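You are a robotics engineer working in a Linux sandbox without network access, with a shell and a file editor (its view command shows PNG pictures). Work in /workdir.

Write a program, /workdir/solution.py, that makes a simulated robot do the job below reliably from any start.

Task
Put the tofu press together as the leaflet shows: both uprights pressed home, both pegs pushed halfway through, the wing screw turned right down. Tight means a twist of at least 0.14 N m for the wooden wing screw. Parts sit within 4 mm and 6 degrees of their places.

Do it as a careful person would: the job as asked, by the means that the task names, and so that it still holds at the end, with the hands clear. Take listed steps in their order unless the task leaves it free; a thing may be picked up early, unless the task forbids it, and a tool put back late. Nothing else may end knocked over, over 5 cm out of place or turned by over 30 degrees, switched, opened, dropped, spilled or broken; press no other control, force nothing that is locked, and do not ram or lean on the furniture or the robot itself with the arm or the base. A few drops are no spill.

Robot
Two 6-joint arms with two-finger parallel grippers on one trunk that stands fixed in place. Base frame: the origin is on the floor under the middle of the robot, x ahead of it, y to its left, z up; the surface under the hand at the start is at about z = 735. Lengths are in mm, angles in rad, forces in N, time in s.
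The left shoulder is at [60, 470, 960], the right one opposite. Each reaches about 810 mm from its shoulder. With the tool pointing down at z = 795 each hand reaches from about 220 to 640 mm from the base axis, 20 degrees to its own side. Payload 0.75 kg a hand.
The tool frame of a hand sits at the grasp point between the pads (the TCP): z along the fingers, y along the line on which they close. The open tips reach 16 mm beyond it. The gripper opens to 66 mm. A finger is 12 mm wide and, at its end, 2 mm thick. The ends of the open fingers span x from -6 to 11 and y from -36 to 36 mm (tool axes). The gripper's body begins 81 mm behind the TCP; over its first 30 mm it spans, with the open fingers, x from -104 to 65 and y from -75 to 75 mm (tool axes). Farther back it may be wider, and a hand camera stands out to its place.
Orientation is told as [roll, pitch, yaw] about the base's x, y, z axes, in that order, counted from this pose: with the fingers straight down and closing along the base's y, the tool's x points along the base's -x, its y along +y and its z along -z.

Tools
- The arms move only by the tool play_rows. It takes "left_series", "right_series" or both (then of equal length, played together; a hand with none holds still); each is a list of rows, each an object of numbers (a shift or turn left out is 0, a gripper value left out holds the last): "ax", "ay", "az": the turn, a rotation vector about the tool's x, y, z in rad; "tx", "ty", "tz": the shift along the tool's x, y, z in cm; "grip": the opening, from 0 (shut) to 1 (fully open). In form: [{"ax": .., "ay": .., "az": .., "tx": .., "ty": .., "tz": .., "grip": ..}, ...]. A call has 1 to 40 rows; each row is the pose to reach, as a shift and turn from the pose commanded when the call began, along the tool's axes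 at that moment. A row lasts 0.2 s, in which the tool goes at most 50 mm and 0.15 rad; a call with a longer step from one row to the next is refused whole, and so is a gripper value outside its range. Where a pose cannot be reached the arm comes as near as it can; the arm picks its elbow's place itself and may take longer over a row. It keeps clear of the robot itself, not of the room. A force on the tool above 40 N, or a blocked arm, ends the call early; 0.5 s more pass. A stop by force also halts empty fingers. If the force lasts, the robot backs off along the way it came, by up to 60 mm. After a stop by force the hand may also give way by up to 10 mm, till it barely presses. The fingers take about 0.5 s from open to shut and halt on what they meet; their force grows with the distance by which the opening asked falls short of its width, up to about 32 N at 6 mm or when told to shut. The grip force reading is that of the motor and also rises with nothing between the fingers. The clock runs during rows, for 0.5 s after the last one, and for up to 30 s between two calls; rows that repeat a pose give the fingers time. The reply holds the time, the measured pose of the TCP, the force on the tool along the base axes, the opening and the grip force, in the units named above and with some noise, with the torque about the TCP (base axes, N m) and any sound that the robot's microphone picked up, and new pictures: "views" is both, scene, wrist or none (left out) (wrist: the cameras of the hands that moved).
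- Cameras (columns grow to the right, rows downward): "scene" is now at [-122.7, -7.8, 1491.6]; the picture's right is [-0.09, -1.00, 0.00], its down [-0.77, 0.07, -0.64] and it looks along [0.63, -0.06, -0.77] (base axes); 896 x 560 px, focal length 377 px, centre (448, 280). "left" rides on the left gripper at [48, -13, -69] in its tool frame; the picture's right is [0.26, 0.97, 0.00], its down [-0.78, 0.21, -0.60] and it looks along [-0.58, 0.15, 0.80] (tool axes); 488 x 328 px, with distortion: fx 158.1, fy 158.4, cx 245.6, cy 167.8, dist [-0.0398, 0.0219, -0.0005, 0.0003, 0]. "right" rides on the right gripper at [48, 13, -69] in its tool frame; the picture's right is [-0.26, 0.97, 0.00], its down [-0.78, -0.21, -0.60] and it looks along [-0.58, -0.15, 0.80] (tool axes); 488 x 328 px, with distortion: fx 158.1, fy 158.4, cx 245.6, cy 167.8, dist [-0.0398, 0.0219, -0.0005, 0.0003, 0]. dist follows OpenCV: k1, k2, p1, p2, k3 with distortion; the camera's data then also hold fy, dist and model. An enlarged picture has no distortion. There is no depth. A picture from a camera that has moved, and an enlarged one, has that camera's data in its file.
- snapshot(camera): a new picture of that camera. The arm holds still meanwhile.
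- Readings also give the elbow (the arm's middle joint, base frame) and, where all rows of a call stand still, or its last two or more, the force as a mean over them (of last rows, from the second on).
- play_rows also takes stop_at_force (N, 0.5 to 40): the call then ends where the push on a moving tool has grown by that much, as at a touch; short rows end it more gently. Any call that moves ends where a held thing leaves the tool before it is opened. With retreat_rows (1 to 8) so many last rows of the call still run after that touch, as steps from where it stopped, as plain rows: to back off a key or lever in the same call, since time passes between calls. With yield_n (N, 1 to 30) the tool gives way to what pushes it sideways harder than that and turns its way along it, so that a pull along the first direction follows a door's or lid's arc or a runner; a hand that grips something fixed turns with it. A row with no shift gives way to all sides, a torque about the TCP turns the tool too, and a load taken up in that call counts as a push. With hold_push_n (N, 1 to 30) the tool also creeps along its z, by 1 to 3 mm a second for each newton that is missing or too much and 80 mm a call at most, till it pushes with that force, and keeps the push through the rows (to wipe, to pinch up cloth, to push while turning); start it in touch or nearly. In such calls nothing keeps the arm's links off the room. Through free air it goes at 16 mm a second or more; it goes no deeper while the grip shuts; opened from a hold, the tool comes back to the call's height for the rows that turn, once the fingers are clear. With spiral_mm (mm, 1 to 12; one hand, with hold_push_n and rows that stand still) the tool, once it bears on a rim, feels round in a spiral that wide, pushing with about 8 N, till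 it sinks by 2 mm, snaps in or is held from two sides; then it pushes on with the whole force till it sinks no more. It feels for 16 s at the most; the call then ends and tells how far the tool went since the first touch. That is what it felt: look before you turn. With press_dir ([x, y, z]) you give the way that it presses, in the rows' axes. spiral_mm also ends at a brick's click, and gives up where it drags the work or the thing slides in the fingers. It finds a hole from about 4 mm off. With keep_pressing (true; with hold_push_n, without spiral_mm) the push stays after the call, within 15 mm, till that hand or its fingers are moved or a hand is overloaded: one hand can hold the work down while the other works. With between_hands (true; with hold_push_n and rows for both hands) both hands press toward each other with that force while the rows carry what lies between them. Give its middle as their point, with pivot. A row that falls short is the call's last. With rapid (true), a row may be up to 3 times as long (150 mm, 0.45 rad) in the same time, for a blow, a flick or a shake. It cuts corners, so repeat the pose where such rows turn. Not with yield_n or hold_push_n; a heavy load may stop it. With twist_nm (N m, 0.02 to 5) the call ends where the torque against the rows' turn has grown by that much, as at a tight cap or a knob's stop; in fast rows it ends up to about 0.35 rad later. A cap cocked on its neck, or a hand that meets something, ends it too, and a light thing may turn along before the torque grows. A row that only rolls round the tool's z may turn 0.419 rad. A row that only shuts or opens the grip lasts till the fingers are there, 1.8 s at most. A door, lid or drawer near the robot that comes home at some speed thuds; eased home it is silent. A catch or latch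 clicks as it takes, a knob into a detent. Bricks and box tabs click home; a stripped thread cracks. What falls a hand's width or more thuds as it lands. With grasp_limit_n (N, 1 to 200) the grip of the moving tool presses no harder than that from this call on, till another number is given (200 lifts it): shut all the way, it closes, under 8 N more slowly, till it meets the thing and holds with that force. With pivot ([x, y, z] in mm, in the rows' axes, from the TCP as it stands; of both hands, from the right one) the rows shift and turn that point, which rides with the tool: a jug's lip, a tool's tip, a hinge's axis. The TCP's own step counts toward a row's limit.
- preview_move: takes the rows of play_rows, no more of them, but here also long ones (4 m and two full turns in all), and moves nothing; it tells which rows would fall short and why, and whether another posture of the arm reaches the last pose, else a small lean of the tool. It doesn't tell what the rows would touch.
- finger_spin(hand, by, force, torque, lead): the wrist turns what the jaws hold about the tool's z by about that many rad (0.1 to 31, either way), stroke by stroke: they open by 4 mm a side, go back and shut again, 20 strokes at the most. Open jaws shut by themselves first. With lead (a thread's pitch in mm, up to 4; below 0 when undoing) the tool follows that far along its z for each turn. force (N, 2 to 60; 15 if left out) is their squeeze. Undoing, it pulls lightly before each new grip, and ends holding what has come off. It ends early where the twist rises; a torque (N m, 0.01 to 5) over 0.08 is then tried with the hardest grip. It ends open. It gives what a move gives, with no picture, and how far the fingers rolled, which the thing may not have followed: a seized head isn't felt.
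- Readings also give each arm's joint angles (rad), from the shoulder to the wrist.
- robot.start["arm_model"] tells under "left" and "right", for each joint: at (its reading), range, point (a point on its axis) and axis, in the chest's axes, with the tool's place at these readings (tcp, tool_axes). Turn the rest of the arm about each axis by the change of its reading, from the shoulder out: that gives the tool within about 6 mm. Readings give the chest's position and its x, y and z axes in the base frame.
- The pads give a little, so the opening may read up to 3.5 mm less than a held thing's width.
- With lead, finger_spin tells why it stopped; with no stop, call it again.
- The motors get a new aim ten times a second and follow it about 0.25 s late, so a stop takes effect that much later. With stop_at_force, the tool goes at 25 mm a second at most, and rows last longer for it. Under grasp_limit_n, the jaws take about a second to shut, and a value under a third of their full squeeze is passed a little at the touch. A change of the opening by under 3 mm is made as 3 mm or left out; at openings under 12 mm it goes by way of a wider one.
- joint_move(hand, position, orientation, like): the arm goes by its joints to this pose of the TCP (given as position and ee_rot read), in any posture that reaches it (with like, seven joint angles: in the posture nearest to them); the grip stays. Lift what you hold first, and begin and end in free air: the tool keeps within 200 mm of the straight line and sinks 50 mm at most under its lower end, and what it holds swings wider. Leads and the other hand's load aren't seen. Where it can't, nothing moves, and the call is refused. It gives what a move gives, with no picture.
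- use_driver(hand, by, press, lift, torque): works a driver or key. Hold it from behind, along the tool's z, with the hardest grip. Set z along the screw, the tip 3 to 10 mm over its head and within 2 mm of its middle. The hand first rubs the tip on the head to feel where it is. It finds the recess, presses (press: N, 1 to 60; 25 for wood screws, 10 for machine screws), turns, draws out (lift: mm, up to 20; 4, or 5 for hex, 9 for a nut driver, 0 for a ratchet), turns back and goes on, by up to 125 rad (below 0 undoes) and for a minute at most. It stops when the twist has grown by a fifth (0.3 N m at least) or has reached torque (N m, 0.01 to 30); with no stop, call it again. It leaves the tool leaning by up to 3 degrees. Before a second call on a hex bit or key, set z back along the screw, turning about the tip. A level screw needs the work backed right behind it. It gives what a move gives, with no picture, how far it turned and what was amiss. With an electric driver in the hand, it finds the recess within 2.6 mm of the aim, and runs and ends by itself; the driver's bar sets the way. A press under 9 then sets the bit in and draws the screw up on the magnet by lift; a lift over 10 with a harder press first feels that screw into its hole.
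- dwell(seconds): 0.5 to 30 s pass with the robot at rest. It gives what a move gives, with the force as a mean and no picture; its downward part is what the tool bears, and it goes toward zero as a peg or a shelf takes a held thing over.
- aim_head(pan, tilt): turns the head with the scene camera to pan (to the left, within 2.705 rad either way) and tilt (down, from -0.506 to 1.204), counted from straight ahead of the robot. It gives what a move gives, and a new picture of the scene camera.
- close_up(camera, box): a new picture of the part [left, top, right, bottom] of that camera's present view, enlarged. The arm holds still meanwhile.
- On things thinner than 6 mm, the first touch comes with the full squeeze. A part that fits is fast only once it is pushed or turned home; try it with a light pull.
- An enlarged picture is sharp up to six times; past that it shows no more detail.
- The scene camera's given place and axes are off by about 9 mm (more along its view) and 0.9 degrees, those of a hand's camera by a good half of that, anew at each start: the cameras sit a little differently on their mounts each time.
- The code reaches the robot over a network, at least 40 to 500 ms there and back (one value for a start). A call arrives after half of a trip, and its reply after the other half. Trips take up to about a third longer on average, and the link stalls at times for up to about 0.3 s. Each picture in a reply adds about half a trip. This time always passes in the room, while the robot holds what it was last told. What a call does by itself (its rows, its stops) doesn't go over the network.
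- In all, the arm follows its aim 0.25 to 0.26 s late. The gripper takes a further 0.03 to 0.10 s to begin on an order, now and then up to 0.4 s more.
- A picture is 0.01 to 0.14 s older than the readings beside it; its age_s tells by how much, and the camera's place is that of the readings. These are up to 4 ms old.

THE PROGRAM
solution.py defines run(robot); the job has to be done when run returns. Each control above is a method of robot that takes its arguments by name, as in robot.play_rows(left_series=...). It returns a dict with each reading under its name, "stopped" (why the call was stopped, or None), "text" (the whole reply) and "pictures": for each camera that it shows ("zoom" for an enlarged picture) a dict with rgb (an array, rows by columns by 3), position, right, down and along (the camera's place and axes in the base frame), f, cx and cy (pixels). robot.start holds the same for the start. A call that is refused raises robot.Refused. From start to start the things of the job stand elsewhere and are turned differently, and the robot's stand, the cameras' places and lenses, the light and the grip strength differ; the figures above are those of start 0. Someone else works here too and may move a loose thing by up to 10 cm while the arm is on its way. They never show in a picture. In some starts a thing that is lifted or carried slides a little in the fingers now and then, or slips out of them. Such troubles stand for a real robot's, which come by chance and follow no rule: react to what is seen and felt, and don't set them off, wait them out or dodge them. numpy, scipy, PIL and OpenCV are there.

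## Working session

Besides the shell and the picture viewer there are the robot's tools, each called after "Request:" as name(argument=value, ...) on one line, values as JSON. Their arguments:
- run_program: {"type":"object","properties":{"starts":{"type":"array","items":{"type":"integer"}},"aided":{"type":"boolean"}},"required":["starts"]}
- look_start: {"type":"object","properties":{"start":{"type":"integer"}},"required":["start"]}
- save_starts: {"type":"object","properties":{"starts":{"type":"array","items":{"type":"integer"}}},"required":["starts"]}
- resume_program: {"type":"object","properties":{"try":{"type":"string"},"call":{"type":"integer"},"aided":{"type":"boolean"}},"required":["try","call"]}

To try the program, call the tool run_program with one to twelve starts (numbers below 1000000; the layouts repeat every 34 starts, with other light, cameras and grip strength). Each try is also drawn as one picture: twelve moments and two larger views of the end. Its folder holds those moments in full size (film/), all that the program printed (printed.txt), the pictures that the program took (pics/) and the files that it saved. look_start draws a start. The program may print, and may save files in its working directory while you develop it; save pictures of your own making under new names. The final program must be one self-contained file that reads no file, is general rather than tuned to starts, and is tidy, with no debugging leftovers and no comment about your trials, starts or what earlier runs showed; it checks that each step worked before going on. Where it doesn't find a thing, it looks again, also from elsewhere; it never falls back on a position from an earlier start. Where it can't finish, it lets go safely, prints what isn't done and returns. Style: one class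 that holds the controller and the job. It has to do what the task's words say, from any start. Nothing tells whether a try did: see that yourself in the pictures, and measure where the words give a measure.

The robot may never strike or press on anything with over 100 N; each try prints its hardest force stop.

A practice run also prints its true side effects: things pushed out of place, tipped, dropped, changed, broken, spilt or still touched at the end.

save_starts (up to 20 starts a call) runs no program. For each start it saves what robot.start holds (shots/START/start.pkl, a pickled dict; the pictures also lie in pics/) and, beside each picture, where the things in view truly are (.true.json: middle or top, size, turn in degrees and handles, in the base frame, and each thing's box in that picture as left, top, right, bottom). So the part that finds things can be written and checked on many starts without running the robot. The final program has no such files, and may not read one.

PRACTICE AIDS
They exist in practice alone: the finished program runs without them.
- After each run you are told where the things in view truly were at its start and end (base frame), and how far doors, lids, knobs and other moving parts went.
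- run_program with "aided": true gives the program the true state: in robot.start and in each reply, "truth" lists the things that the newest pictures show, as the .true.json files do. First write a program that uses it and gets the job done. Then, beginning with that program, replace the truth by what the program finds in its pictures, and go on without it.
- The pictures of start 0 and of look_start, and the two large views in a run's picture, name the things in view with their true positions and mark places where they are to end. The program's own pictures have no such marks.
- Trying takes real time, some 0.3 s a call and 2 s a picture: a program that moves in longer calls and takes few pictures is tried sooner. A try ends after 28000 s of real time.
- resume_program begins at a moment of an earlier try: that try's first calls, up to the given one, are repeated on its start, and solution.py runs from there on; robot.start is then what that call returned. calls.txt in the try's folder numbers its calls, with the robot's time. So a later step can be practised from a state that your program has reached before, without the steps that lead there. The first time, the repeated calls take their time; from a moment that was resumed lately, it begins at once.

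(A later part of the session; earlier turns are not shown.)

```bash
cd /workdir; cat src/a_math.py src/b_shape.py src/c_parts.py
```

```text
"""Puts the tofu press together with two arms, guided by the head and hand cameras.

Lengths are in mm and angles in rad. A pose is a 4 x 4 matrix in the base frame.
"""
from functools import lru_cache
from types import SimpleNamespace as Record

import cv2
import numpy as np
from scipy.spatial.transform import Rotation

X, Y, Z = np.eye(3)
DEG = np.pi / 180


def unit(v):
    v = np.asarray(v, float)
    return v / np.maximum(np.linalg.norm(v, axis=-1, keepdims=True), 1e-12)


def turn(vector):
    return Rotation.from_rotvec(vector).as_matrix()


def turn_of(matrix):
    return Rotation.from_matrix(matrix).as_rotvec()


def pose(place=(0, 0, 0), axes=None):
    out = np.eye(4)
    out[:3, 3] = place
    if axes is not None:
        out[:3, :3] = axes
    return out


def inverse(a):
    return pose(-a[:3, :3].T @ a[:3, 3], a[:3, :3].T)


def carry(a, points):
    return np.asarray(points, float) @ a[:3, :3].T + a[:3, 3]


def nudge(a, step):
    """The pose shifted by step[:3] and turned about its own origin by step[3:], in outer axes."""
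    return pose(a[:3, 3] + step[:3], turn(step[3:]) @ a[:3, :3])


def shifted(a, shift):
    return pose(a[:3, 3] + shift, a[:3, :3])


def gap(a, b):
    """The step that nudge takes from pose a to pose b."""
    return np.r_[b[:3, 3] - a[:3, 3], turn_of(b[:3, :3] @ a[:3, :3].T)]


def length(v):
    return float(np.linalg.norm(v))


def spread(shift, angle):
    """The information matrix of a pose that is known to so many mm and degrees."""
    return np.diag(1 / np.r_[np.ones(3) * shift, np.ones(3) * angle * DEG] ** 2)


def cross_matrix(v):
    return np.array([[0, -v[2], v[1]], [v[2], 0, -v[0]], [-v[1], v[0], 0]])


# ---------------------------------------------------------------- shapes
# A shape is a list of edge samples, which are matched to pictures, and of solids, which hide
# things and must not be hit. An edge sample is: point on the axis of the rounding, tangent, the
# normals of the two faces, rounding radius, weight, and side (non-zero on a round flank).

def new_shape():
    return Record(edges=[], solids=[])


def add_edge(shape, a, b, first, second, radius=0.0, weight=1.0, step=4.0):
    a, b, first, second = (np.asarray(v, float) for v in (a, b, first, second))
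    span = length(b - a)
    trim = min(radius + 0.8, 0.35 * span)
    inset = radius * (first + second) / (1 + first @ second)
    for s in np.linspace(trim, span - trim, max(2, int(span / step) + 1)):
        shape.edges.append(np.r_[a + (b - a) * s / span - inset, unit(b - a), first, second,
                                 radius, weight, 0])


def add_solid(shape, low, high, axes=np.eye(3), round_=False):
    low, high = np.asarray(low, float), np.asarray(high, float)
    shape.solids.append((pose(axes @ (low + high) / 2, axes), (high - low) / 2, round_))


def add_prism(shape, outline, low, high, radius, axes=np.eye(3), ends=(1, 1), weight=1.0):
    """Edges of an anticlockwise outline in x and y, drawn out along z; ends weights the two faces."""
    outline = np.asarray(outline, float)
    count = len(outline)
    ways = unit(np.roll(outline, -1, 0) - outline)
    normals = np.c_[ways[:, 1], -ways[:, 0], np.zeros(count)] @ axes.T
    for i in range(count):
        here, there = outline[i], outline[(i + 1) % count]
        for level, sign, share in ((low, -1, ends[0]), (high, 1, ends[1])):
            if share:
                add_edge(shape, axes @ np.r_[here, level], axes @ np.r_[there, level], normals[i],
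                         sign * axes[:, 2], radius, weight * share)
        if ways[i - 1, 0] * ways[i, 1] - ways[i - 1, 1] * ways[i, 0] > 0.9:
            add_edge(shape, axes @ np.r_[here, low], axes @ np.r_[here, high], normals[i - 1],
                     normals[i], radius, weight)


def oblong(low, high):
    return [(low[0], low[1]), (high[0], low[1]), (high[0], high[1]), (low[0], high[1])]


def add_box(shape, low, high, radius, ends=(1, 1), solid=True, weight=1.0):
    add_prism(shape, oblong(low, high), low[2], high[2], radius, ends=ends, weight=weight)
    if solid:
        add_solid(shape, low, high)


def add_slot(shape, centre, half, up=1, weight=1.0):
    """The rim of an oblong hole in a level face."""
    corners = [np.r_[c, 0] + centre for c in oblong(-np.array(half), half)]
    for i, inward in enumerate((Y, -X, -Y, X)):
        add_edge(shape, corners[i], corners[(i + 1) % 4], up * Z, inward, 0, weight, 3.0)


def add_circle(shape, centre, normal, radius, rounding=0.0, hole=False, weight=1.0):
    normal = np.asarray(normal, float)
    across = unit(np.cross(normal, X if abs(normal[0]) < 0.9 else Y))
    for angle in np.linspace(0, 2 * np.pi, max(10, int(radius * 1.8)), endpoint=False):
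        out = turn(angle * normal) @ across
        point = np.asarray(centre) + (radius - rounding) * out - rounding * normal
        shape.edges.append(np.r_[point, np.cross(normal, out), normal, -out if hole else out,
                                 rounding, weight, 0])


def add_rod(shape, radius, low, high, rounding=0.0, ends=(1, 1), centre=(0, 0), weight=1.0):
    """A round piece along z."""
    trim = min(rounding + 0.8, 0.4 * (high - low))
    for level in np.linspace(low + trim, high - trim, max(2, int((high - low) / 3))):
        for side in (-1, 1):
            shape.edges.append(np.r_[centre, level, Z, X, Y, radius, weight, side])
    for level, sign, share in ((low, -1, ends[0]), (high, 1, ends[1])):
        if share:
            add_circle(shape, np.r_[centre, level], sign * Z, radius, rounding, weight=weight * share)
    add_solid(shape, np.r_[np.array(centre) - radius, low], np.r_[np.array(centre) + radius, high],
              round_=True)


def finished(shape):
    """Adds the corners of each solid and a net of points over the shape's skin."""
    shape.edges = np.array(shape.edges).reshape(-1, 15)
    shape.hulls, skin = [], [np.zeros((0, 3))]
    for place, half, round_ in shape.solids:
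        counts = np.clip(np.ceil(half / 7), 1, 12).astype(int) + 1
        net = np.stack(np.meshgrid(*(np.linspace(-1, 1, n) for n in counts)), -1).reshape(-1, 3)
        net = net[np.abs(net).max(1) == 1]
        hull = net[np.abs(net).min(1) == 1]
        if round_:
            ring = [(np.cos(a), np.sin(a)) for a in np.arange(12) * np.pi / 6]
            net = np.array([(*r, z) for z in np.linspace(-1, 1, counts[2]) for r in ring])
            hull = net[np.abs(net[:, 2]) == 1]
        shape.hulls.append(carry(place, hull * half))
        skin.append(carry(place, net * half))
    shape.skin = np.vstack(skin)
    return shape


# ---------------------------------------------------------------- the kit
# Kit axes: the origin is the middle of the base's top, x away from the robot, y along the base.

SURFACE, BOARD_TOP, TABLE_TOP = 735.0, -24.0, -36.0
GROOVE_X, NOTCH_Y, POST_Y = 50.3, 65.0, 108.0
SIDE_AXES = np.array([Y, Z, X]).T


def board_shape():
    """The board with its racks, sockets and rails."""
    s = new_shape()
    add_box(s, (-220, -450, TABLE_TOP), (120, 450, BOARD_TOP), 0.5, ends=(0, 0.25), solid=False)
    add_solid(s, (-220, -450, TABLE_TOP), (120, 450, BOARD_TOP))
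    for y in (375, 270):
        add_box(s, (-191.8, y - 19.8, BOARD_TOP), (-148.2, y + 19.8, -12), 0, ends=(0, 0.3), weight=0.5)
        add_slot(s, (-170, y, -12), (12.8, 9.8))
    for x in (-180, -130):
        add_box(s, (x - 4, -270, BOARD_TOP), (x + 4, -185, -9), 0, ends=(0, 1), weight=0.5)
    for x in (-85, -30, 30, 85):
        for near in (x - 13.5, x + 5.5):
            add_solid(s, (near, 275, BOARD_TOP), (near + 8, 325, -6))
    add_rod(s, 20, BOARD_TOP, 0, ends=(0, 1), centre=(-145, -375), weight=0.3)
    add_circle(s, (-145, -375, 0), Z, 9.8, hole=True, weight=0.5)
    return finished(s)


def table_shape():
    """The table, with room for the leaflet and for what else lies behind and beside the board."""
    s = new_shape()
    add_solid(s, (-600, -900, TABLE_TOP - 40), (600, 900, TABLE_TOP))
    add_solid(s, (165, -240, TABLE_TOP), (330, 240, 240))
    add_solid(s, (140, -700, TABLE_TOP), (500, 700, 10))
    add_solid(s, (-600, 560, TABLE_TOP), (500, 900, 10))
    return finished(s)


def base_shape():
    s = new_shape()
    add_box(s, (-85, -135, BOARD_TOP), (85, 135, 0), 3, ends=(0.2, 1))
    for k in (-1, 1):
        add_slot(s, (GROOVE_X * k, 0, 0), (5.3, 85.6), weight=0.5)
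        add_slot(s, (0, POST_Y * k, 0), (12.3, 9.3), weight=2)
    return finished(s)


def side_shape(half, height, notch, floor, holes, rows):
    """A mould side: thickness along x, length along y, its notches open toward +z."""
    s = new_shape()
    low, high = -height / 2, height / 2
    cuts = [notch + 5.4, notch - 5.4, -notch + 5.4, -notch - 5.4]
    outline = [(-half, low), (half, low), (half, high)]
    for a, b in (cuts[:2], cuts[2:]):
        outline += [(a, high), (a, floor), (b, floor), (b, high)]
    add_prism(s, outline + [(-half, high)], -5, 5, 0.0, SIDE_AXES)
    add_solid(s, (-5, -half, low), (5, half, floor))
    for a, b in ((cuts[0], half), (cuts[2], cuts[1]), (-half, cuts[3])):
        add_solid(s, (-5, a, low), (5, b, high))
    for y in holes:
        for z in rows:
            for k in (-1, 1):
                add_circle(s, (5 * k, y, z), k * X, 2, hole=True, weight=0.4)
    return finished(s)


def plate_shape():
    s = new_shape()
    add_box(s, (-43, -58, -19), (43, 58, -9.3), 0.9, ends=(0.5, 1))
    add_rod(s, 10.8, -9.3, 19, 1.0, ends=(0, 0.5), weight=0.6)
    return finished(s)


def block_shape():
    s = new_shape()
    add_rod(s, 22, -28, 28, 2.5, ends=(0, 1))
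    add_circle(s, (0, 0, -28), -Z, 22, 1.5)
    add_circle(s, (0, 0, 28), Z, 11.1, hole=True)
    add_circle(s, (0, 0, -28), -Z, 12.7, hole=True)
    return finished(s)


def upright_shape():
    s = new_shape()
    add_box(s, (-16, -13, -50.5), (16, 13, 23), 2.0)
    add_box(s, (-12, -9, -71), (12, 9, -50.5), 1.75, ends=(1, 0))
    add_box(s, (-12, -9, 23), (12, 9, 71), 2.0, ends=(0, 1))
    for k in (-1, 1):
        add_circle(s, (12 * k, 0, 52.2), k * X, 4.5, hole=True, weight=1.5)
    return finished(s)


def beam_shape():
    s = new_shape()
    add_box(s, (-22, -130, -12), (22, 130, 12), 2.25)
    for k in (-1, 1):
        add_circle(s, (0, 0, 12 * k), k * Z, 9.5, hole=True)
        for y in (-POST_Y, POST_Y):
            add_slot(s, (0, y, 12 * k), (12.6, 9.7), k)
    return finished(s)


def peg_shape():
    s = new_shape()
    add_rod(s, 4, -35, 35, ends=(0, 0))
    add_rod(s, 2.8, -40, 40, ends=(0, 0), weight=0)
    for k in (-1, 1):
        add_circle(s, (0, 0, 40 * k), k * Z, 2.8)
    return finished(s)


def screw_shape():
    s = new_shape()
    add_box(s, (-7.5, -27, 16.75), (7.5, 27, 35.5), 3.75)
    add_rod(s, 8, 9.25, 16.75, ends=(0, 0), weight=0.5)
    add_rod(s, 14, -0.75, 9.25, 1.0)
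    add_rod(s, 9.1, -21, -0.75, ends=(0, 0), weight=0.3)
    add_rod(s, 7, -30, -21, ends=(0, 0))
    add_rod(s, 5, -35.5, -30, ends=(0, 0), weight=0)
    add_circle(s, (0, 0, -35.5), -Z, 5)
    return finished(s)


# ---------------------------------------------------------------- the robot's own shapes

FULL_OPENING, RELEASE = 66.0, 7.0
PAD = np.array([3.5, 0.0, 8.0])


def finger_section(z, opening):
    """A finger's extent at z in tool axes: lowest and highest x, inner and outer y."""
    back = 16 - z
    return (-1.3 - 0.346 * back, 8.3 + 0.21 * back, opening / 2 + 0.06 + 0.092 * back,
            opening / 2 + min(2.7 + 0.406 * back, 28))


@lru_cache(maxsize=None)
def hand_shape(opening):
    """The gripper in tool axes. Its edges are the fingers' outline as the hand's camera sees it;
    its balls (middle and radius) enclose it, with more room the farther they are from the tips."""
    s, balls = new_shape(), []
    for k in (-1, 1):
        levels = (16, 11, 5, -2, -10, -22, -36, -56)
        for top, bottom in zip(levels, levels[1:]):
            low, high, _, outer = finger_section(0.3 * top + 0.7 * bottom, opening)
            inner = finger_section(top, opening)[2]
            add_solid(s, (low, min(k * inner, k * outer), bottom), (high, max(k * inner, k * outer), top))
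        middle = k * (opening / 2 + 18)
        add_solid(s, (-26, middle - 10, -77), (24, middle + 10, -56))
        for i, j, first, second in ((0, 2, -X, -k * Y), (1, 3, X, k * Y)):
            ends = [finger_section(z, opening) for z in (16, -22)]
            add_edge(s, *[(e[i], k * e[j], z) for e, z in zip(ends, (16, -22))], first, second, step=2)
        low, high, inner, _ = finger_section(16, opening)
        add_edge(s, (low, k * inner, 16), (high, k * inner, 16), -k * Y, Z, step=1.2)
        for z in (14.4, 12, 9, 5.5, 1.5, -3.5, -10, -17, -25, -35, -47, -64):
            low, high, inner, outer = finger_section(max(z, -56), opening)
            radius = (outer - inner) / 2
            balls += [(x, k * (inner + outer) / 2, z, radius * (1.1 if z > 0 else 1.25))
                      for x in np.linspace(low + 0.8 * radius, high - 0.8 * radius, 3 if z > -30 else 2)]
    add_solid(s, (-23, -76, -103), (23, 76, -77))
    add_solid(s, (-42, -26, -200), (24, 26, -103))
    add_solid(s, (-118, -24, -145), (-42, 24, -98))
    add_solid(s, (20, -32, -104), (65, 32, -79))
    balls += [(x, y, -90, 21) for x in (-11, 11) for y in np.linspace(-64, 64, 6)]
    balls += [(-8, 0, z, 42) for z in (-130, -165, -200)] + [(x, 0, -121, 36) for x in (-60, -96)]
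    balls += [(50, y, -91, 24) for y in (-16, 16)]
    s.balls = np.array(balls)
    return finished(s)


def link_shape(radius, span):
    s = new_shape()
    add_solid(s, (-radius, -radius, -radius), (radius, radius, span + 0.5 * radius), round_=True)
    return finished(s)


def trunk_shape(shoulders):
    s = new_shape()
    add_solid(s, (-400, -700, 780), (140, 700, 915))
    for x, y, z in shoulders:
        add_solid(s, (x - 100, y - 100, 780), (x + 100, y + 100, z - 25), round_=True)
    return finished(s)
```

```bash
cd /workdir; cat src/d_vision.py src/e_arm.py
```

```text
# ---------------------------------------------------------------- fitting shapes to pictures
# Cameras and things are frames: a pose relative to a parent frame, with a prior belief.

CONTRASTS = np.array([[1 / 3, 1 / 3, 1 / 3], [1.7, -1.7, 0], [0.6, 0.6, -1.2]], np.float32)


def frame(local, parent=None, shape=None, name=""):
    return Record(local=np.array(local, float), parent=parent, shape=shape, name=name)


def world(node):
    return node.local if node.parent is None else world(node.parent) @ node.local


def lineage(node):
    return [] if node is None else [node] + lineage(node.parent)


def camera_pose(picture):
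    axes = np.array([picture["right"], picture["down"], picture["along"]], float).T
    return pose(picture["position"], Rotation.from_matrix(axes).as_matrix())


def new_view(picture, eye):
    """A picture, also as lightness and two colour contrasts, with the frame of its camera."""
    rgb = np.asarray(picture["rgb"])[..., :3]
    smooth = cv2.GaussianBlur(rgb.astype(np.float32), (0, 0), 0.8)
    return Record(rgb=rgb, smooth=smooth, image=cv2.transform(np.log(smooth + 25), CONTRASTS), eye=eye,
                  f=float(picture["f"]), centre=np.array([picture["cx"], picture["cy"]], float) - 0.5,
                  size=np.array(rgb.shape[1::-1]), slopes={})


def project(view, points, eye=None):
    local = carry(inverse(world(view.eye) if eye is None else eye), points)
    depth = np.maximum(local[..., 2], 1.0)
    return view.centre + view.f * local[..., :2] / depth[..., None], local[..., 2]


def ray_to_level(view, pixels, level):
    eye = world(view.eye)
    pixels = np.asarray(pixels, float)
    rays = np.concatenate([(pixels - view.centre) / view.f, np.ones(pixels.shape[:-1] + (1,))], -1)
    rays = rays @ eye[:3, :3].T
    return eye[:3, 3] + rays * ((level - eye[2, 3]) / rays[..., 2:])


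def solids_of(nodes):
    """All solids of these frames as arrays in the base frame."""
    rows = [(world(n) @ place, half, round_, id(n)) for n in nodes
            for place, half, round_ in n.shape.solids]
    places = np.array([r[0] for r in rows]).reshape(-1, 4, 4)
    return Record(axes=places[:, :3, :3], centre=places[:, :3, 3],
                  half=np.array([r[1] for r in rows]).reshape(-1, 3),
                  round=np.array([r[2] for r in rows], bool), owner=np.array([r[3] for r in rows]))


def hidden(points, eye, solids, grow):
    """Which points are behind one of the solids, each grown by its margin."""
    out = np.zeros(len(points), bool)
    if not len(points) or not len(solids.half):
        return out
    rays = eye - points
    spans = np.linalg.norm(rays, axis=1)
    rays = rays / spans[:, None]
    half = np.maximum(solids.half + np.reshape(grow, (-1, 1)), 0.01)
    offset = eye - solids.centre
    miss = (offset ** 2).sum(1) - (rays @ offset.T) ** 2
    i, k = np.nonzero(miss < (half ** 2).sum(1))
    start = np.einsum("nij,ni->nj", solids.axes[k], points[i] - solids.centre[k])
    way = np.einsum("nij,ni->nj", solids.axes[k], rays[i])
    way = np.where(np.abs(way) < 1e-9, 1e-9, way)
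    one, two = (-half[k] - start) / way, (half[k] - start) / way
    enter, leave = np.minimum(one, two).max(1), np.maximum(one, two).min(1)
    a, b = (way[:, :2] ** 2).sum(1), (way[:, :2] * start[:, :2]).sum(1)
    root = b * b - a * ((start[:, :2] ** 2).sum(1) - half[k, 0] ** 2)
    chord = np.sqrt(np.maximum(root, 0))
    enter = np.where(solids.round[k], np.maximum(enter, (-b - chord) / a), enter)
    leave = np.where(solids.round[k], np.minimum(leave, (-b + chord) / a), leave)
    out[i[(leave > enter + 1e-6) & (leave > 1.0) & (enter < spans[i] - 5)]] = True
    return out


def outline_of(shape, eye):
    """The edge points that face a camera at eye (shape's axes): points, tangents, weights, outward."""
    e = shape.edges
    axis, tangent, first, second = e[:, :3], e[:, 3:6], e[:, 6:9], e[:, 9:12]
    radius, weight, side = e[:, 12], e[:, 13], e[:, 14]
    ray = unit(eye - axis)
    facing = np.c_[(ray * first).sum(1), (ray * second).sum(1)]
    across = unit(np.cross(tangent, ray))
    middle = unit(first + second)
    across *= np.where(side != 0, side, np.sign((across * middle).sum(1)))[:, None]
    crease = (facing.min(1) > 0) & (side == 0)
    rounded = crease & (radius > 0)
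    keep = ((facing.max(1) > 0.08) | (side != 0)) & (np.abs((ray * tangent).sum(1)) < 0.95)
    keep &= ~(rounded & (facing.min(1) < 0.15))
    points = axis + radius[:, None] * np.where(crease[:, None], middle, across)
    weight = weight * np.where(rounded, 0.15 / np.maximum(radius, 1.0) ** 2, 1.0)
    index = np.nonzero(keep)[0]
    return Record(points=points[keep], tangent=tangent[keep], weight=weight[keep],
                  outward=across[keep], rim=~crease[keep], index=index)


def visible_edges(view, node, solids, margin=1.0):
    place, eye = world(node), world(view.eye)[:3, 3]
    o = outline_of(node.shape, carry(inverse(place), eye))
    points = carry(place, o.points)
    pixels, depth = project(view, points)
    keep = (depth > 15) & (pixels > 4).all(1) & (pixels < view.size - 5).all(1)
    keep[keep] = ~hidden(points[keep], eye, solids, np.where(solids.owner == id(node), -0.9, margin))
    along = unit(project(view, points[keep] + 0.5 * o.tangent[keep] @ place[:3, :3].T)[0] - pixels[keep])
    normal = np.c_[along[:, 1], -along[:, 0]]
    outward = project(view, points[keep] + 0.5 * o.outward[keep] @ place[:3, :3].T)[0] - pixels[keep]
    normal *= np.where((normal * outward).sum(1) < 0, -1, 1)[:, None]
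    return Record(view=view, node=node, local=o.points[keep], pixels=pixels[keep], normal=normal,
                  weight=o.weight[keep], scale=view.f / depth[keep], rim=o.rim[keep],
                  index=o.index[keep])


def sample(image, pixels):
    pixels = np.asarray(pixels, np.float32)
    flat = pixels.reshape(-1, 2)
    count = len(flat)
    flat = np.vstack([flat, np.zeros((-count % 512, 2), np.float32)]).reshape(-1, 512, 2)
    if not count:
        return np.zeros(pixels.shape[:-1] + image.shape[2:], np.float32)
    out = cv2.remap(image, flat, None, cv2.INTER_LINEAR, borderMode=cv2.BORDER_REPLICATE)
    return out.reshape((-1,) + image.shape[2:])[:count].reshape(pixels.shape[:-1] + image.shape[2:])


def find_edges(edges, reach):
    """Looks across each edge sample, reach mm either way, for the likeliest step in the picture."""
    window = np.clip(reach * edges.scale, 2.0, 40)
    steps = np.arange(-int(window.max()) - 5, int(window.max()) + 6)
    line = edges.pixels[:, None] + steps[None, :, None] * edges.normal[:, None]
    along = (edges.normal[:, ::-1] * [1, -1])[:, None] * np.clip(0.7 * edges.scale, 0.8, 2)[:, None, None]
    profile = sum(sample(edges.view.smooth, line + k * along) for k in (-1, 0, 1)) / 3
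    tones = np.log(profile + 25) @ CONTRASTS.T
    slope = np.linalg.norm(tones[:, 2:] - tones[:, :-2], axis=2)[:, 2:-2] / 2
    before, here, after = slope[:, :-2], slope[:, 1:-1], slope[:, 2:]
    steps = steps[4:-4]
    peak = (here >= before) & (here > after) & (here > 0.018) & (np.abs(steps) <= window[:, None] + 0.5)
    merit = peak * here / (here + 0.06) * np.exp(-(steps / window[:, None]) ** 2)
    best = merit.argmax(1)
    i = np.arange(len(best))
    near = profile[i[:, None], best[:, None] + 4 + np.arange(-3, 4)]
    change = np.diff(near, axis=1) @ CONTRASTS.T
    change = np.maximum((change * change[:, 2:4].sum(1, keepdims=True)).sum(2), 0) ** 2 + 1e-9
    edges.offset = steps[best] + change @ np.arange(-2.5, 3) / change.sum(1)
    edges.strength = np.where(merit[i, best] > 0, here[i, best] / (here[i, best] + 0.04), 0.0)
    edges.target = edges.pixels + edges.offset[:, None] * edges.normal


def edge_rows(edges, free):
    """How far each sample lies from its match, and how that changes with each free frame."""
    eye = world(edges.view.eye)
    points = carry(world(edges.node), edges.local)
    pixels, depth = project(edges.view, points)
    miss = ((edges.target - pixels) * edges.normal).sum(1)
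    lean = ((pixels - edges.view.centre) * edges.normal).sum(1)
    slope = (np.c_[edges.view.f * edges.normal, -lean] / depth[:, None]) @ eye[:3, :3].T
    rows = np.zeros((len(miss), 6 * len(free)))
    for k, node in enumerate(free):
        sign = (any(n is node for n in lineage(edges.node))
                - any(n is node for n in lineage(edges.view.eye)))
        if sign:
            outer = np.eye(3) if node.parent is None else world(node.parent)[:3, :3]
            lever = np.cross(points - world(node)[:3, 3], slope)
            rows[:, 6 * k:6 * k + 6] = sign * np.c_[slope @ outer, lever @ outer]
    return miss, rows


def fit(views, things, blockers, beliefs, reaches=(4, 2.5, 1.5, 1.0)):
    """Moves the frames in beliefs, (frame, expected pose, information), till the edges of the
    things lie on those in the pictures. Tells the covariance and how well each thing matches."""
    free = [b[0] for b in beliefs]
    groups, normal = [], np.eye(6 * len(free))
    for reach in reaches:
        solids = solids_of(blockers)
        groups = [visible_edges(v, t, solids, 1.0 + 0.3 * reach) for v in views for t in things
                  if v.eye.name in getattr(t, "seen_by", (v.eye.name,))]
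        groups = [g for g in groups if len(g.pixels)]
        for g in groups:
            find_edges(g, reach)
        for tight in (0.5, 0.35, 0.25):
            normal, pull = np.zeros((6 * len(free),) * 2), np.zeros(6 * len(free))
            for k, (node, expected, information) in enumerate(beliefs):
                part = slice(6 * k, 6 * k + 6)
                normal[part, part] += information
                pull[part] += information @ gap(node.local, expected)
            for g in groups:
                miss, rows = edge_rows(g, free)
                width = np.maximum(tight * reach * g.scale, 0.5)
                noise = 0.5 ** 2 + (0.35 * g.scale) ** 2 + 0.3 * width ** 2
                weight = g.weight * g.strength / (1 + (miss / width) ** 2) ** 1.5 / noise * 0.5
                normal += rows.T @ (rows * weight[:, None])
                pull += rows.T @ (miss * weight)
                g.miss = miss
            if free:
                step = np.linalg.solve(normal, pull)
                for k, node in enumerate(free):
                    node.local = nudge(node.local, step[6 * k:6 * k + 6])
    matched, seen = {}, {}
    for g in groups:
        good = (g.strength > 0) * np.exp(-(g.miss / np.maximum(0.9 * g.scale, 1.2)) ** 2)
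        matched[id(g.node)] = matched.get(id(g.node), 0) + (good * g.weight).sum()
        seen[id(g.node)] = seen.get(id(g.node), 0) + g.weight.sum()
    return Record(covariance=np.linalg.inv(normal), groups=groups,
                  matched=lambda *nodes: sum(matched.get(id(n), 0) for n in nodes),
                  share=lambda *nodes: (sum(matched.get(id(n), 0) for n in nodes)
                                        / max(sum(seen.get(id(n), 0) for n in nodes), 8)))


def slope_maps(view, blur):
    """The strength of the picture's edges by direction, smeared over so many pixels."""
    if blur not in view.slopes:
        dx, dy = (cv2.Sobel(view.image, cv2.CV_32F, *d, scale=1 / 8) for d in ((1, 0), (0, 1)))
        xx, yy, xy = (dx * dx).sum(2), (dy * dy).sum(2), (dx * dy).sum(2)
        size = np.sqrt(xx + yy)
        heading = 0.5 * np.arctan2(2 * xy, xx - yy)
        size = np.clip((size - 0.015) / 0.06, 0, 1)
        disc = cv2.getStructuringElement(cv2.MORPH_ELLIPSE, (2 * (blur // 2) + 1,) * 2)
        maps = []
        for k in range(8):
            layer = size * np.maximum(np.cos(2 * (heading - k * np.pi / 8)), 0) ** 3
            layer = cv2.dilate(cv2.blur(layer.astype(np.float32), (3, 3)), disc)
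            maps.append(cv2.GaussianBlur(layer, (0, 0), 0.5 * blur))
        view.slopes[blur] = np.array(maps)
    return view.slopes[blur]


def edge_score(view, blur, pixels, normal):
    """The edge strength under samples at these pixels (any leading axes), none outside the picture."""
    maps = slope_maps(view, blur)
    layer = np.round(np.arctan2(normal[..., 1], normal[..., 0]) * 8 / np.pi).astype(int) % 8
    u, v = np.round(pixels[..., 0]).astype(int), np.round(pixels[..., 1]).astype(int)
    inside = (u >= 0) & (v >= 0) & (u < view.size[0]) & (v < view.size[1])
    return maps[layer, v.clip(0, view.size[1] - 1), u.clip(0, view.size[0] - 1)] * inside


def search(views, things, blockers, node, covariance, tries=1500):
    """Moves one frame to where the things' edges match best, within the given spread."""
    solids = solids_of(blockers)
    groups = [visible_edges(v, t, solids, 2.0) for v in views for t in things
              if v.eye.name in getattr(t, "seen_by", (v.eye.name,))]
    stride = 1 + sum(len(g.pixels) for g in groups) // 450
    chance = np.random.default_rng(0)
    root = np.linalg.cholesky(covariance + 1e-10 * np.eye(6))
    start, origin = node.local.copy(), world(node)[:3, 3]
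    outer = np.eye(3) if node.parent is None else world(node.parent)[:3, :3]
    pool = np.zeros((1, 6))
    for width, blur in ((1.0, 7), (0.4, 5), (0.2, 3), (0.1, 3)):
        draws = pool[chance.integers(len(pool), size=tries)] + width * chance.standard_normal((tries, 6))
        draws[:len(pool)] = pool
        steps = draws @ root.T
        turns, shifts = turn(steps[:, 3:] @ outer.T), steps[:, :3] @ outer.T
        score, total = np.zeros(tries), 1e-6
        for g in groups:
            sign = (any(n is node for n in lineage(g.node)) - any(n is node for n in lineage(g.view.eye)))
            if not sign or not len(g.pixels):
                continue
            points = carry(world(g.node), g.local[::stride]) - origin
            if sign > 0:
                points = points @ turns.transpose(0, 2, 1) + shifts[:, None]
            else:
                points = (points - shifts[:, None]) @ turns
            pixels = project(g.view, points + origin)[0]
            score += edge_score(g.view, blur, pixels, g.normal[::stride]) @ g.weight[::stride]
            total += g.weight[::stride].sum()
        score = score / total - 0.004 * (draws ** 2).sum(1)
        pool = draws[np.argsort(-score)[:12]]
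    node.local = nudge(start, root @ pool[0])


# ---------------------------------------------------------------- arm geometry

TOOL_DOWN = np.diag([-1.0, 1.0, -1.0])


def read_pose(reply, side):
    axes = Rotation.from_euler("xyz", reply[side + "_ee_rot"]).as_matrix() @ TOOL_DOWN
    return pose(reply[side + "_position"], axes)


def about(axis, angle):
    """Turns about a main axis by an array of angles."""
    c, s = np.cos(angle), np.sin(angle)
    out = np.zeros(np.shape(angle) + (3, 3))
    i, j = (axis + 1) % 3, (axis + 2) % 3
    out[..., axis, axis] = 1
    out[..., i, i], out[..., j, j], out[..., j, i], out[..., i, j] = c, c, s, -s
    return out


def arm_geometry(model, chest):
    """Link lengths, limits and joint senses of one arm from the robot's own description."""
    used = [0, 1, 3, 4, 5, 6]
    points, at = np.array(model["point"], float)[used], np.array(model["at"])[used]
    sense = float(np.sign(model["axis"][0][2]))
    upper = (about(2, sense * at[0]) @ about(1, at[1])).T @ (points[2] - points[1])
    return Record(shoulder=points[1] + np.round(chest), sense=sense, upper=upper * [1, 0, 1],
                  fore=length(points[4] - points[2]), hand=length(model["tcp"] - points[4]),
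                  limits=np.array(model["range"], float)[used])


def forward(arm, q):
    """The tool pose and each joint's axis and point; q may be an array of postures."""
    q = np.asarray(q, float)
    axes, place = np.broadcast_to(np.eye(3), q.shape[:-1] + (3, 3)), arm.shoulder + 0 * q[..., :3]
    links = (0 * Z, arm.upper, arm.fore * Z, 0 * Z, 0 * Z, arm.hand * Z)
    spins, points = [], []
    for j, axis in enumerate((2, 1, 1, 2, 1, 2)):
        sense = arm.sense if axis == 2 else 1.0
        spins.append(sense * axes[..., axis])
        points.append(place)
        axes = axes @ about(axis, sense * q[..., j])
        place = place + axes @ links[j]
    tool = np.zeros(q.shape[:-1] + (4, 4))
    tool[..., :3, :3], tool[..., :3, 3], tool[..., 3, 3] = axes, place, 1
    return tool, np.stack(spins, -2), np.stack(points, -2)


def jacobian(arm, q):
    tool, spins, points = forward(arm, q)
    return np.c_[np.cross(spins, tool[:3, 3] - points), spins].T


def backward(arm, tool, flip=False):
    """The joint angles for a tool pose (or an array of them) and the reach that is left, in mm."""
    axes = tool[..., :3, :3]
    wrist = tool[..., :3, 3] - arm.hand * axes[..., 2] - arm.shoulder
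    upper, lean = length(arm.upper), np.arctan2(arm.upper[0], arm.upper[2])
    far = np.linalg.norm(wrist, axis=-1)
    bend = np.arccos(np.clip((far ** 2 - upper ** 2 - arm.fore ** 2) / (2 * upper * arm.fore), -1, 1))
    waist = np.arctan2(wrist[..., 1], wrist[..., 0])
    lift = (np.arctan2(np.hypot(wrist[..., 0], wrist[..., 1]), wrist[..., 2]) - lean
            - np.arctan2(arm.fore * np.sin(bend), upper + arm.fore * np.cos(bend)))
    m = np.swapaxes(about(2, waist) @ about(1, lift + bend + lean), -1, -2) @ axes
    sign = -1.0 if flip else 1.0
    roll = np.arctan2(sign * m[..., 1, 2], sign * m[..., 0, 2])
    spin = np.arctan2(sign * m[..., 2, 1], -sign * m[..., 2, 0])
    pitch = sign * np.arccos(np.clip(m[..., 2, 2], -1, 1))
    q = np.stack([arm.sense * waist, lift, bend + lean, arm.sense * roll, pitch, arm.sense * spin], -1)
    return q, upper + arm.fore - far
```

```bash
cd /workdir; cat src/f_plan.py src/g_find.py src/h_arm.py
```

```text
# ---------------------------------------------------------------- room to move, and ways to hold

def clearance(points, radii, solids, cap=30.0):
    """How far balls at points (any leading axes) stay from the solids, up to cap."""
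    flat = np.asarray(points, np.float32).reshape(-1, 3)
    radii = np.broadcast_to(radii, np.shape(points)[:-1]).reshape(-1)
    out = np.full(len(flat), cap, np.float32)
    if not len(flat):
        return out.reshape(np.shape(points)[:-1])
    x, y, z = np.ascontiguousarray(flat.T)
    room = radii + np.float32(cap)
    bounds = np.einsum("nij,nj->ni", np.abs(solids.axes), solids.half)
    low, high = flat.min(0) - room.max(), flat.max(0) + room.max()
    for k in np.nonzero(((solids.centre + bounds > low) & (solids.centre - bounds < high)).all(1))[0]:
        centre, bound = solids.centre[k].astype(np.float32), bounds[k].astype(np.float32)
        near = np.nonzero(np.abs(z - centre[2]) - room < bound[2])[0]
        near = near[np.abs(y[near] - centre[1]) - room[near] < bound[1]]
        near = near[np.abs(x[near] - centre[0]) - room[near] < bound[0]]
        local = (flat[near] - centre) @ solids.axes[k]
        over = np.abs(local) - solids.half[k]
        if solids.round[k]:
            over[:, 0], over[:, 1] = np.hypot(local[:, 0], local[:, 1]) - solids.half[k, 0], -1e3
        distance = np.linalg.norm(np.maximum(over, 0), axis=1) + np.minimum(over.max(1), 0)
        out[near] = np.minimum(out[near], distance - radii[near])
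    return out.reshape(np.shape(points)[:-1])


def carry_all(poses, points):
    return points @ np.swapaxes(poses[..., :3, :3], -1, -2) + poses[..., None, :3, 3]


def hand_room(tools, openings, solids, cap=8.0):
    """The least clearance of the hand at each of these tool poses, with its opening there."""
    shut = hand_shape(0).balls
    spacing = np.outer(np.sign(shut[:, 1]) * (shut[:, 2] > -80), Y) / 2
    balls = shut[:, :3] + np.asarray(openings, float)[..., None, None] * spacing
    return clearance(carry_all(tools, balls), shut[:, 3], solids, cap).min(-1)


def backed(tools, distance):
    """Tool poses drawn back along their own fingers."""
    return tools @ pose(-distance * Z)


def round_pinches(levels, width, cost):
    return [((0, 0, z), turn(a * Z) @ X, width, cost(z)) for z in levels for a in np.arange(12) * np.pi / 12]


def new_kind(name, shape, pinches, rests, twins=2):
    """A kind of part. A pinch is the middle between the pads, the line on which they close, the
    width and a cost; a rest is a turn in which it may lie; twins counts its like turns about z."""
    tools, widths, plays, costs = [], [], [], []
    for point, axis, width, cost, *play in pinches:
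        start = Z if abs(axis[2]) < 0.5 else X
        for y in (np.array(axis), -np.array(axis)):
            for z in turn(np.arange(36)[:, None] * np.pi / 18 * y) @ start:
                axes = np.c_[np.cross(y, z), y, z]
                tools.append(pose(point - axes @ PAD, axes))
                widths.append(width)
                plays.append(min(play[0] if play else 16.0, FULL_OPENING - width))
                costs.append(cost)
    tools, widths, plays, costs = (np.array(v, float) for v in (tools, widths, plays, costs))
    solids = solids_of([frame(pose(), shape=shape)])
    way_in = np.stack([backed(tools, d) for d in (0, 12, 25)], 1)
    keep = ((hand_room(way_in, (widths + plays)[:, None], solids).min(1) > 0.4)
            & (hand_room(tools, widths + 1.5, solids) > -0.2))
    return Record(name=name, shape=shape, rests=[turn(np.array(r, float) * DEG) if np.ndim(r) == 1 else r
                                                 for r in rests],
                  grasps=tools[keep], widths=widths[keep], openings=(widths + plays)[keep], costs=costs[keep],
                  twins=np.array([pose(axes=turn(2 * np.pi * k / twins * Z)) for k in range(twins)]))


def tilted(rolls, tilts):
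    """Rests of a part that is first rolled about its z and then tipped over, in degrees."""
    return [turn(t * DEG * Y) @ turn(r * DEG * Z) for r in rolls for t in tilts]


def kinds_of_part():
    long_pinches = [((0, y, z), X, 10, abs(y) / 60 + (z < 20)) for y in (-48, -25, 0, 25, 48) for z in (21, -21)]
    long_pinches += [((0, 76 * k, z), X, 10, 1.8) for k in (-1, 1) for z in (20, -14)]
    long_pinches += [((x, 77.7 * k, 27), Y, 14.6, 5.0, 4.0) for k in (-1, 1) for x in (-4, 4)]
    short_pinches = [((0, y, z), X, 10, abs(y) / 50 + (z > 0)) for y in (-32, -16, 0, 16, 32) for z in (-18, 18)]
    short_pinches += [((0, y, -23), X, 10, 0.7 + abs(y) / 50) for y in (-58, -28, -14, 0, 14, 28, 58)]
    short_pinches += [((x, 62.8 * k, 22), Y, 14.3, 6.0, 4.0) for k in (-1, 1) for x in (-4, 4)]
    plate_pinches = round_pinches([9, 13], 21.6, lambda z: (z - 9) / 5)
    plate_pinches += [((x, y, -14), Z, 9.7, 3) for x, y in ((32, 0), (-32, 0), (0, 47), (0, -47))]
    upright_pinches = [((0, 0, z), axis, width, abs(z + 5) / 50) for z in (-38, -22, -6, 10)
                       for axis, width in ((X, 32), (Y, 26))]
    upright_pinches += [((0, 0, z), axis, width, z / 60) for z in (38, 60) for axis, width in ((X, 24), (Y, 18))]
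    beam_pinches = [((0, y, 2 * (axis is X)), axis, width, abs(y) / 30) for y in (-75, -50, -25, 0, 25, 50, 75)
                    for axis, width in ((X, 44), (Z, 24))]
    screw_pinches = [((0, y, 27), X, 15, abs(y) / 20) for y in (-15, 0, 15)] + [((0, 0, 27), Y, 54, 1.5)]
    screw_pinches += round_pinches([4.3], 28, lambda z: 1.0) + round_pinches([-12], 18.2, lambda z: 0.5)
    side_rests = [(0, 0, 0), (0, 90, 0), (180, 0, 0)]
    return Record(
        long=new_kind("long side", side_shape(85, 66, NOTCH_Y, 3, (-45, -15, 15, 45), (9, -13)),
                      long_pinches, side_rests),
        short=new_kind("short side", side_shape(70, 60, GROOVE_X, -1, (-30, -10, 10, 30), (-6, 16)),
                       short_pinches, side_rests),
        plate=new_kind("plate", plate_shape(), plate_pinches, [(0, 0, 0)] + tilted([0], [138]) + tilted([90], [149])),
        block=new_kind("block", block_shape(), round_pinches([-14, 0, 15], 44, lambda z: abs(z) / 40),
                       tilted([0], [0, 90, 180]), 24),
        upright=new_kind("upright", upright_shape(), upright_pinches,
                         tilted([90], [0, 78, 90, 102]) + tilted([0], [78, 90, 102])),
        beam=new_kind("beam", beam_shape(), beam_pinches, [(0, 0, 0), (0, 90, 0)]),
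        peg=new_kind("peg", peg_shape(), round_pinches([-30, -9, 9, 30], 8, lambda z: 0), tilted([0], [90]), 24),
        screw=new_kind("wing screw", screw_shape(), screw_pinches,
                       tilted([0], [88, 103]) + tilted([-25, 25], [115]) + tilted([-60, 60, 90], [125])
                       + tilted([0], [180]), 24))


# ---------------------------------------------------------------- finding loose things

def silhouette(view, nodes, grow=0):
    mask = np.zeros(view.rgb.shape[:2], np.uint8)
    for node in nodes:
        for hull in node.shape.hulls:
            pixels, depth = project(view, carry(world(node), hull))
            if depth.min() > 20:
                outline = cv2.convexHull(np.round(pixels * 8).astype(np.int32))
                cv2.fillConvexPoly(mask, outline, 1, shift=3)
    if grow:
        mask = cv2.dilate(mask, np.ones((2 * grow + 1,) * 2, np.uint8))
    return mask > 0


def sweep(view, shape, turns, places, wood, known):
    """Scores a shape in each turn at each place: edges under its outline, wood inside it and none
    just outside. Where known things are seen, nothing counts either way."""
    eye, middle = world(view.eye)[:3, 3], places.mean((0, 1))
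    pixel = length(eye - middle) / view.f
    sign = np.where(known, 0, 2 * wood - 1).astype(np.float32)
    scores = np.zeros(places.shape[:2])
    for k, axes in enumerate(turns):
        node = frame(pose(middle, axes), shape=shape)
        e = visible_edges(Record(**{**vars(view), "size": view.size + 4000, "centre": view.centre + 2000}),
                          node, solids_of([node]))
        chosen = np.nonzero(e.weight >= 0.3 * np.median(e.weight))[0]
        chosen = chosen[::1 + len(chosen) // 70]
        pixels = project(view, places[k][:, None] + e.local[chosen] @ axes.T)[0]
        normal, rim = e.normal[chosen], e.rim[chosen]
        step = normal[rim] * max(3.0 / pixel, 2.0)
        inside, outside = sample(sign, pixels[:, rim] - step), sample(sign, pixels[:, rim] + step)
        body = shape.skin[::1 + len(shape.skin) // 30] * 0.85
        filling = sample(sign, project(view, places[k][:, None] + body @ axes.T)[0])
        scores[k] = (edge_score(view, 3, pixels, normal).mean(1) + 0.4 * (inside - outside).mean(1)
                     + 0.6 * filling.mean(1))
    return scores


def overlap(view, node, wood, known):
    """How well a thing's silhouette and the wood around it agree, from 0 to 1."""
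    own = silhouette(view, [node])
    around = silhouette(view, [node], max(3, int(0.16 * np.sqrt(own.sum())))) & ~known
    is_wood = wood > 0.5
    agreed = (own & around & is_wood).sum()
    return agreed / max((around & (own | is_wood)).sum(), 0.45 * own.sum(), 1)


class Trouble(Exception):
    """A step did not work out; the job may try it again."""


class TofuPress:
    """Finds the parts, plans how to hold and pass them, and builds the press step by step."""

    def __init__(self, robot):
        self.robot = robot
        self.kinds = kinds_of_part()
        self.arms = [self.new_arm(side, robot.start) for side in ("left", "right")]
        self.trunk = frame(pose(), shape=trunk_shape([arm.shoulder for arm in self.arms]))
        self.lenses = {name: Record(f=p["f"], centre=np.array([p["cx"], p["cy"]]),
                                    size=np.array(np.shape(p["rgb"])[1::-1]))
                       for name, p in robot.start["pictures"].items()}
        self.head = self.base = self.board = self.table = None
        self.parts, self.steps = [], []
        self.take(robot.start)

    # ------------------------------------------------------------ where the arms truly are
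    # An arm's error is 6 joint offsets, a shift of its shoulder and a 6-fold local remainder.

    LOCAL_DOUBT = np.diag(np.r_[[0.9] * 3, [0.25 * DEG] * 3] ** 2)

    def new_arm(self, side, start):
        arm = arm_geometry(start["arm_model"][side], start["chest position"])
        arm.side, arm.held, arm.opening = side, None, FULL_OPENING
        arm.q = arm.aim = np.delete(start[side + "_joint angles"], 2)
        arm.bias = np.zeros((2, 6))
        arm.error = np.zeros(15)
        arm.doubt = np.diag(np.r_[np.array([1.2, 1.2, 1.2, 2.2, 2.2, 2.2]) * DEG, 9, 9, 4, np.zeros(6)] ** 2)
        arm.doubt[9:, 9:] = self.LOCAL_DOUBT
        arm.tool = frame(pose(), shape=hand_shape(FULL_OPENING))
        arm.eye = frame(inverse(read_pose(start, side)) @ camera_pose(start["pictures"][side]), arm.tool, name=side)
        arm.links = [frame(pose(), shape=link_shape(48, length(arm.upper))),
                     frame(pose(), shape=link_shape(40, arm.fore))]
        return arm

    def other(self, arm):
        return self.arms[arm is self.arms[0]]

    def take(self, reply):
        """Brings both arms up to date with the readings of a reply."""
        for arm in self.arms:
            counted = np.delete(reply[arm.side + "_joint angles"], 2)
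            weights = np.r_[[1 / 0.1] * 3, [1 / 0.0005] * 3]
            miss = gap(forward(arm, counted)[0], read_pose(reply, arm.side))
            rows = np.vstack([jacobian(arm, counted) * weights[:, None], np.eye(6) / 0.003])
            q = counted + np.linalg.lstsq(rows, np.r_[miss * weights, np.zeros(6)], rcond=None)[0]
            fading = np.r_[np.ones(9), np.ones(6) * np.exp(-length(q - arm.q) / 0.5)]
            arm.error, arm.doubt = arm.error * fading, arm.doubt * np.outer(fading, fading)
            arm.doubt[9:, 9:] += (1 - fading[-1] ** 2) * self.LOCAL_DOUBT
            arm.q, arm.opening = q, float(reply[arm.side + "_finger_gap"])
            arm.force = np.array(reply[arm.side + "_wrist_force"], float)
            arm.torque = np.array(reply[arm.side + "_wrist_torque"], float)
            self.pose_arm(arm)
        return reply

    def pose_arm(self, arm):
        arm.tool.local = self.true_pose(arm, arm.q)
        arm.tool.shape = hand_shape(round(max(arm.opening, 0.0)))
        _, spins, points = forward(arm, arm.q + arm.error[:6])
        for link, a, b in zip(arm.links, (1, 2), (2, 3)):
            along = unit(points[b] - points[a])
            link.local = pose(points[a] + arm.error[6:9], np.c_[np.cross(spins[1], along), spins[1], along])

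    def true_pose(self, arm, q):
        return nudge(shifted(forward(arm, q + arm.error[:6])[0], arm.error[6:9]), arm.error[9:])

    def posture(self, arm, tool, near=None):
        """The readings at which the tool truly has this pose."""
        q = backward(arm, shifted(nudge(tool, -arm.error[9:]), -arm.error[6:9]))[0] - arm.error[:6]
        return q if near is None else near + (q - near + np.pi) % (2 * np.pi) - np.pi

    def error_rows(self, arm):
        return np.c_[jacobian(arm, arm.q + arm.error[:6]), np.eye(6)[:, :3], np.eye(6)]

    def tool_doubt(self, arm):
        rows = self.error_rows(arm)
        return rows @ arm.doubt @ rows.T

    def correct(self, arm, covariance):
        """Takes the tool's pose as a fit has left it into the arm's error."""
        seen, before = arm.tool.local, self.tool_doubt(arm)
        gain = arm.doubt @ self.error_rows(arm).T @ np.linalg.inv(before)
        for _ in range(3):
            arm.error = arm.error + gain @ gap(self.true_pose(arm, arm.q), seen)
        arm.doubt = arm.doubt - gain @ (before - covariance) @ gain.T
        arm.doubt = (arm.doubt + arm.doubt.T) / 2
        arm.doubt[9:, 9:] += 0.05 * self.LOCAL_DOUBT
        self.pose_arm(arm)

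    # ------------------------------------------------------------ moving

    def lag(self, arm, q, sense):
        """How far the joints come to rest from their aim: they sag, and friction holds them back."""
        points = forward(arm, q)[2]
        far = length((points[3] - points[1])[:2]) / 550
        sag = np.array([0, 23 * far, 7, 0, 4, 0]) / 1000
        friction = np.array([1.2, 6 + 9 * far, 7, 3, 2, 3]) / 1000
        return sag - sense * friction + (arm.bias[0] * (1 - sense) + arm.bias[1] * (1 + sense)) / 2

    def play(self, arm, aims, paces, **options):
        """Leads the motors through these aims, each at so many mm a row; tells why it stopped."""
        stations, here = [], arm.aim
        for aim, pace in zip(aims, np.broadcast_to(paces, len(aims))):
            aim = np.clip(aim, arm.limits[:, 0] + 0.02, arm.limits[:, 1] - 0.02)
            line = forward(arm, np.linspace(here, aim, 9))[0]
            steps = np.array([gap(a, b) for a, b in zip(line, line[1:])])
            longest = 8 * max(np.linalg.norm(steps[:, :3], axis=1).max(),
                              330 * np.linalg.norm(steps[:, 3:], axis=1).max())
            stations += list(np.linspace(here, aim, int(longest / pace) + 2)[1:])
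            here = aim
        for first in range(0, len(stations), 40):
            batch = stations[first:first + 40]
            changes = inverse(forward(arm, arm.aim)[0]) @ forward(arm, np.array(batch))[0]
            rows = [dict(zip(("tx", "ty", "tz", "ax", "ay", "az"),
                             np.r_[c[:3, 3] / 10, turn_of(c[:3, :3])].tolist())) for c in changes]
            reply = self.take(self.robot.play_rows(**{arm.side + "_series": rows}, **options))
            arm.aim = batch[-1]
            if reply["stopped"]:
                arm.aim = arm.q - self.lag(arm, arm.q, np.zeros(6))
                return reply["stopped"]
        return None

    def follow(self, arm, postures, pace=25.0, free=True):
        """Takes the joints through these postures, making up for sag and friction. In free air it
        learns from what is left over, and ends with the aims where the joints do not creep."""
        aims, paces, here, last = [], [], arm.q, None
        for q in postures:
            sense = np.clip((q - here) / 0.002, -1, 1)
            if last is None or np.abs(sense - last)[:3].max() > 0.9:
                aims.append(here - self.lag(arm, here, sense))
                paces.append(45)
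            aims.append(q - self.lag(arm, q, sense))
            paces.append(pace)
            here, last = q, sense
        aims += [aims[-1]] * 2 + [here - self.lag(arm, here, last * [1, 0.4, 0.4, 1, 1, 1])] * free
        stopped = self.play(arm, aims, paces + [45] * (2 + free))
        if stopped:
            raise Trouble(f"the {arm.side} arm was stopped: {stopped}")
        if free:
            left = np.clip(arm.q - here, -0.012, 0.012) * [0.5, 0.7, 0.6, 0.3, 0.4, 0.3]
            arm.bias += left * np.clip(np.abs(last) * [0.7 - 0.3 * last, 0.7 + 0.3 * last], 0, 1)
            arm.bias = np.clip(arm.bias, -0.03, 0.03)

    def slide(self, arm, target, pace=8.0, free=True):
        """Moves the tool along a straight line to a pose."""
        step = gap(arm.tool.local, target)
        count = int(max(length(step[:3]) / 12, length(step[3:]) / 0.08)) + 1
        postures = [arm.q]
        for k in range(count):
            postures.append(self.posture(arm, nudge(arm.tool.local, step * (k + 1) / count), postures[-1]))
        self.follow(arm, postures[1:], pace, free)

    def misplaced(self, arm, target, points):
        """How far points that ride with the tool are from where the target pose has them."""
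        return carry(target, points) - carry(arm.tool.local, points)

    def settle(self, arm, target, tolerance=1.0, points=(PAD,), loose=None, tries=6, pace=8.0):
        """Moves to a pose and corrects till the points are there; along loose it is less strict."""
        for _ in range(tries):
            self.slide(arm, target, pace)
            miss = self.misplaced(arm, target, points)
            if loose is not None:
                miss = miss - 0.8 * np.outer(miss @ loose, loose)
            if np.linalg.norm(miss, axis=1).max() < tolerance:
                return True
        return False

    def grip(self, arm, opening, **options):
        row = {"grip": float(np.clip(opening / FULL_OPENING, 0, 1))}
        self.take(self.robot.play_rows(**{arm.side + "_series": [row] * 3}, **options))

    def obstacles(self, arm=None, without=()):
        """The solids that an arm must keep clear of."""
        nodes = [self.trunk, self.table, self.board, self.base] + self.parts
        if arm is not None:
            nodes += [self.other(arm).tool] + self.other(arm).links
            without = (*without, arm.held)
        return solids_of([n for n in nodes if not any(n is w for w in without)])

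    def room_along(self, arm, postures, solids):
        tools = forward(arm, postures + arm.error[:6])[0]
        tools[:, :3, 3] += arm.error[6:9]
        room = hand_room(tools, arm.opening, solids, 40.0)
        if arm.held:
            skin = carry(arm.held.local, arm.held.shape.skin)
            room = np.minimum(room, clearance(carry_all(tools, skin), 0, solids, 40.0).min(1))
        return room, tools[:, :3, 3]

    def travel(self, arm, goal):
        """Goes to a posture by the lowest way that keeps hand and load well clear of everything."""
        solids, best = self.obstacles(arm), None
        lift = np.array([0, -1.0, 0, 0, 0, 0])
        ways = [(0, 0)] + [(a, b) for a in (0.06, 0.14, 0.24, 0.38, 0.55) for b in (0.06, 0.14, 0.24, 0.38, 0.55)]
        for up, down in sorted(ways, key=sum):
            corners = [arm.q, arm.q + up * lift, goal + down * lift, goal]
            line = np.vstack([np.linspace(a, b, int(length(b - a) / 0.03) + 2) for a, b in zip(corners, corners[1:])])
            room, places = self.room_along(arm, line, solids)
            gone = np.r_[0, np.cumsum(np.linalg.norm(np.diff(places, axis=0), axis=1))]
            wanted = np.minimum(np.minimum(room[0] - 2 + 0.12 * gone, room[-1] - 2 + 0.12 * (gone[-1] - gone)), 28)
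            lack = (wanted - room).max()
            if best is None or lack < best[0] - 1:
                best = (lack, corners[1:] if up else [goal], (room - np.minimum(wanted, 2)).min())
            if lack <= 0:
                break
        if best[2] < -3:
            raise Trouble(f"the {arm.side} arm has no free way")
        self.follow(arm, best[1], 22.0 if arm.held else 32.0)

    def rest_pose(self, arm):
        return pose(arm.shoulder + [240, 130 * np.sign(arm.shoulder[1]), 90], TOOL_DOWN)

    def sync(self, arm, tool):
        """Goes to a pose by the joints, after which the motors' aim is known exactly."""
        aim = backward(arm, tool)[0]
        self.take(self.robot.joint_move(
            hand=arm.side, position=tool[:3, 3].tolist(), like=np.insert(aim, 2, 0).tolist(),
            orientation=Rotation.from_matrix(tool[:3, :3] @ TOOL_DOWN).as_euler("xyz").tolist()))
        arm.aim = aim

    def park(self, arm):
        rest = self.rest_pose(arm)
        if length(arm.q - backward(arm, rest)[0]) > 0.15:
            self.travel(arm, backward(arm, rest)[0])
            self.sync(arm, rest)
```

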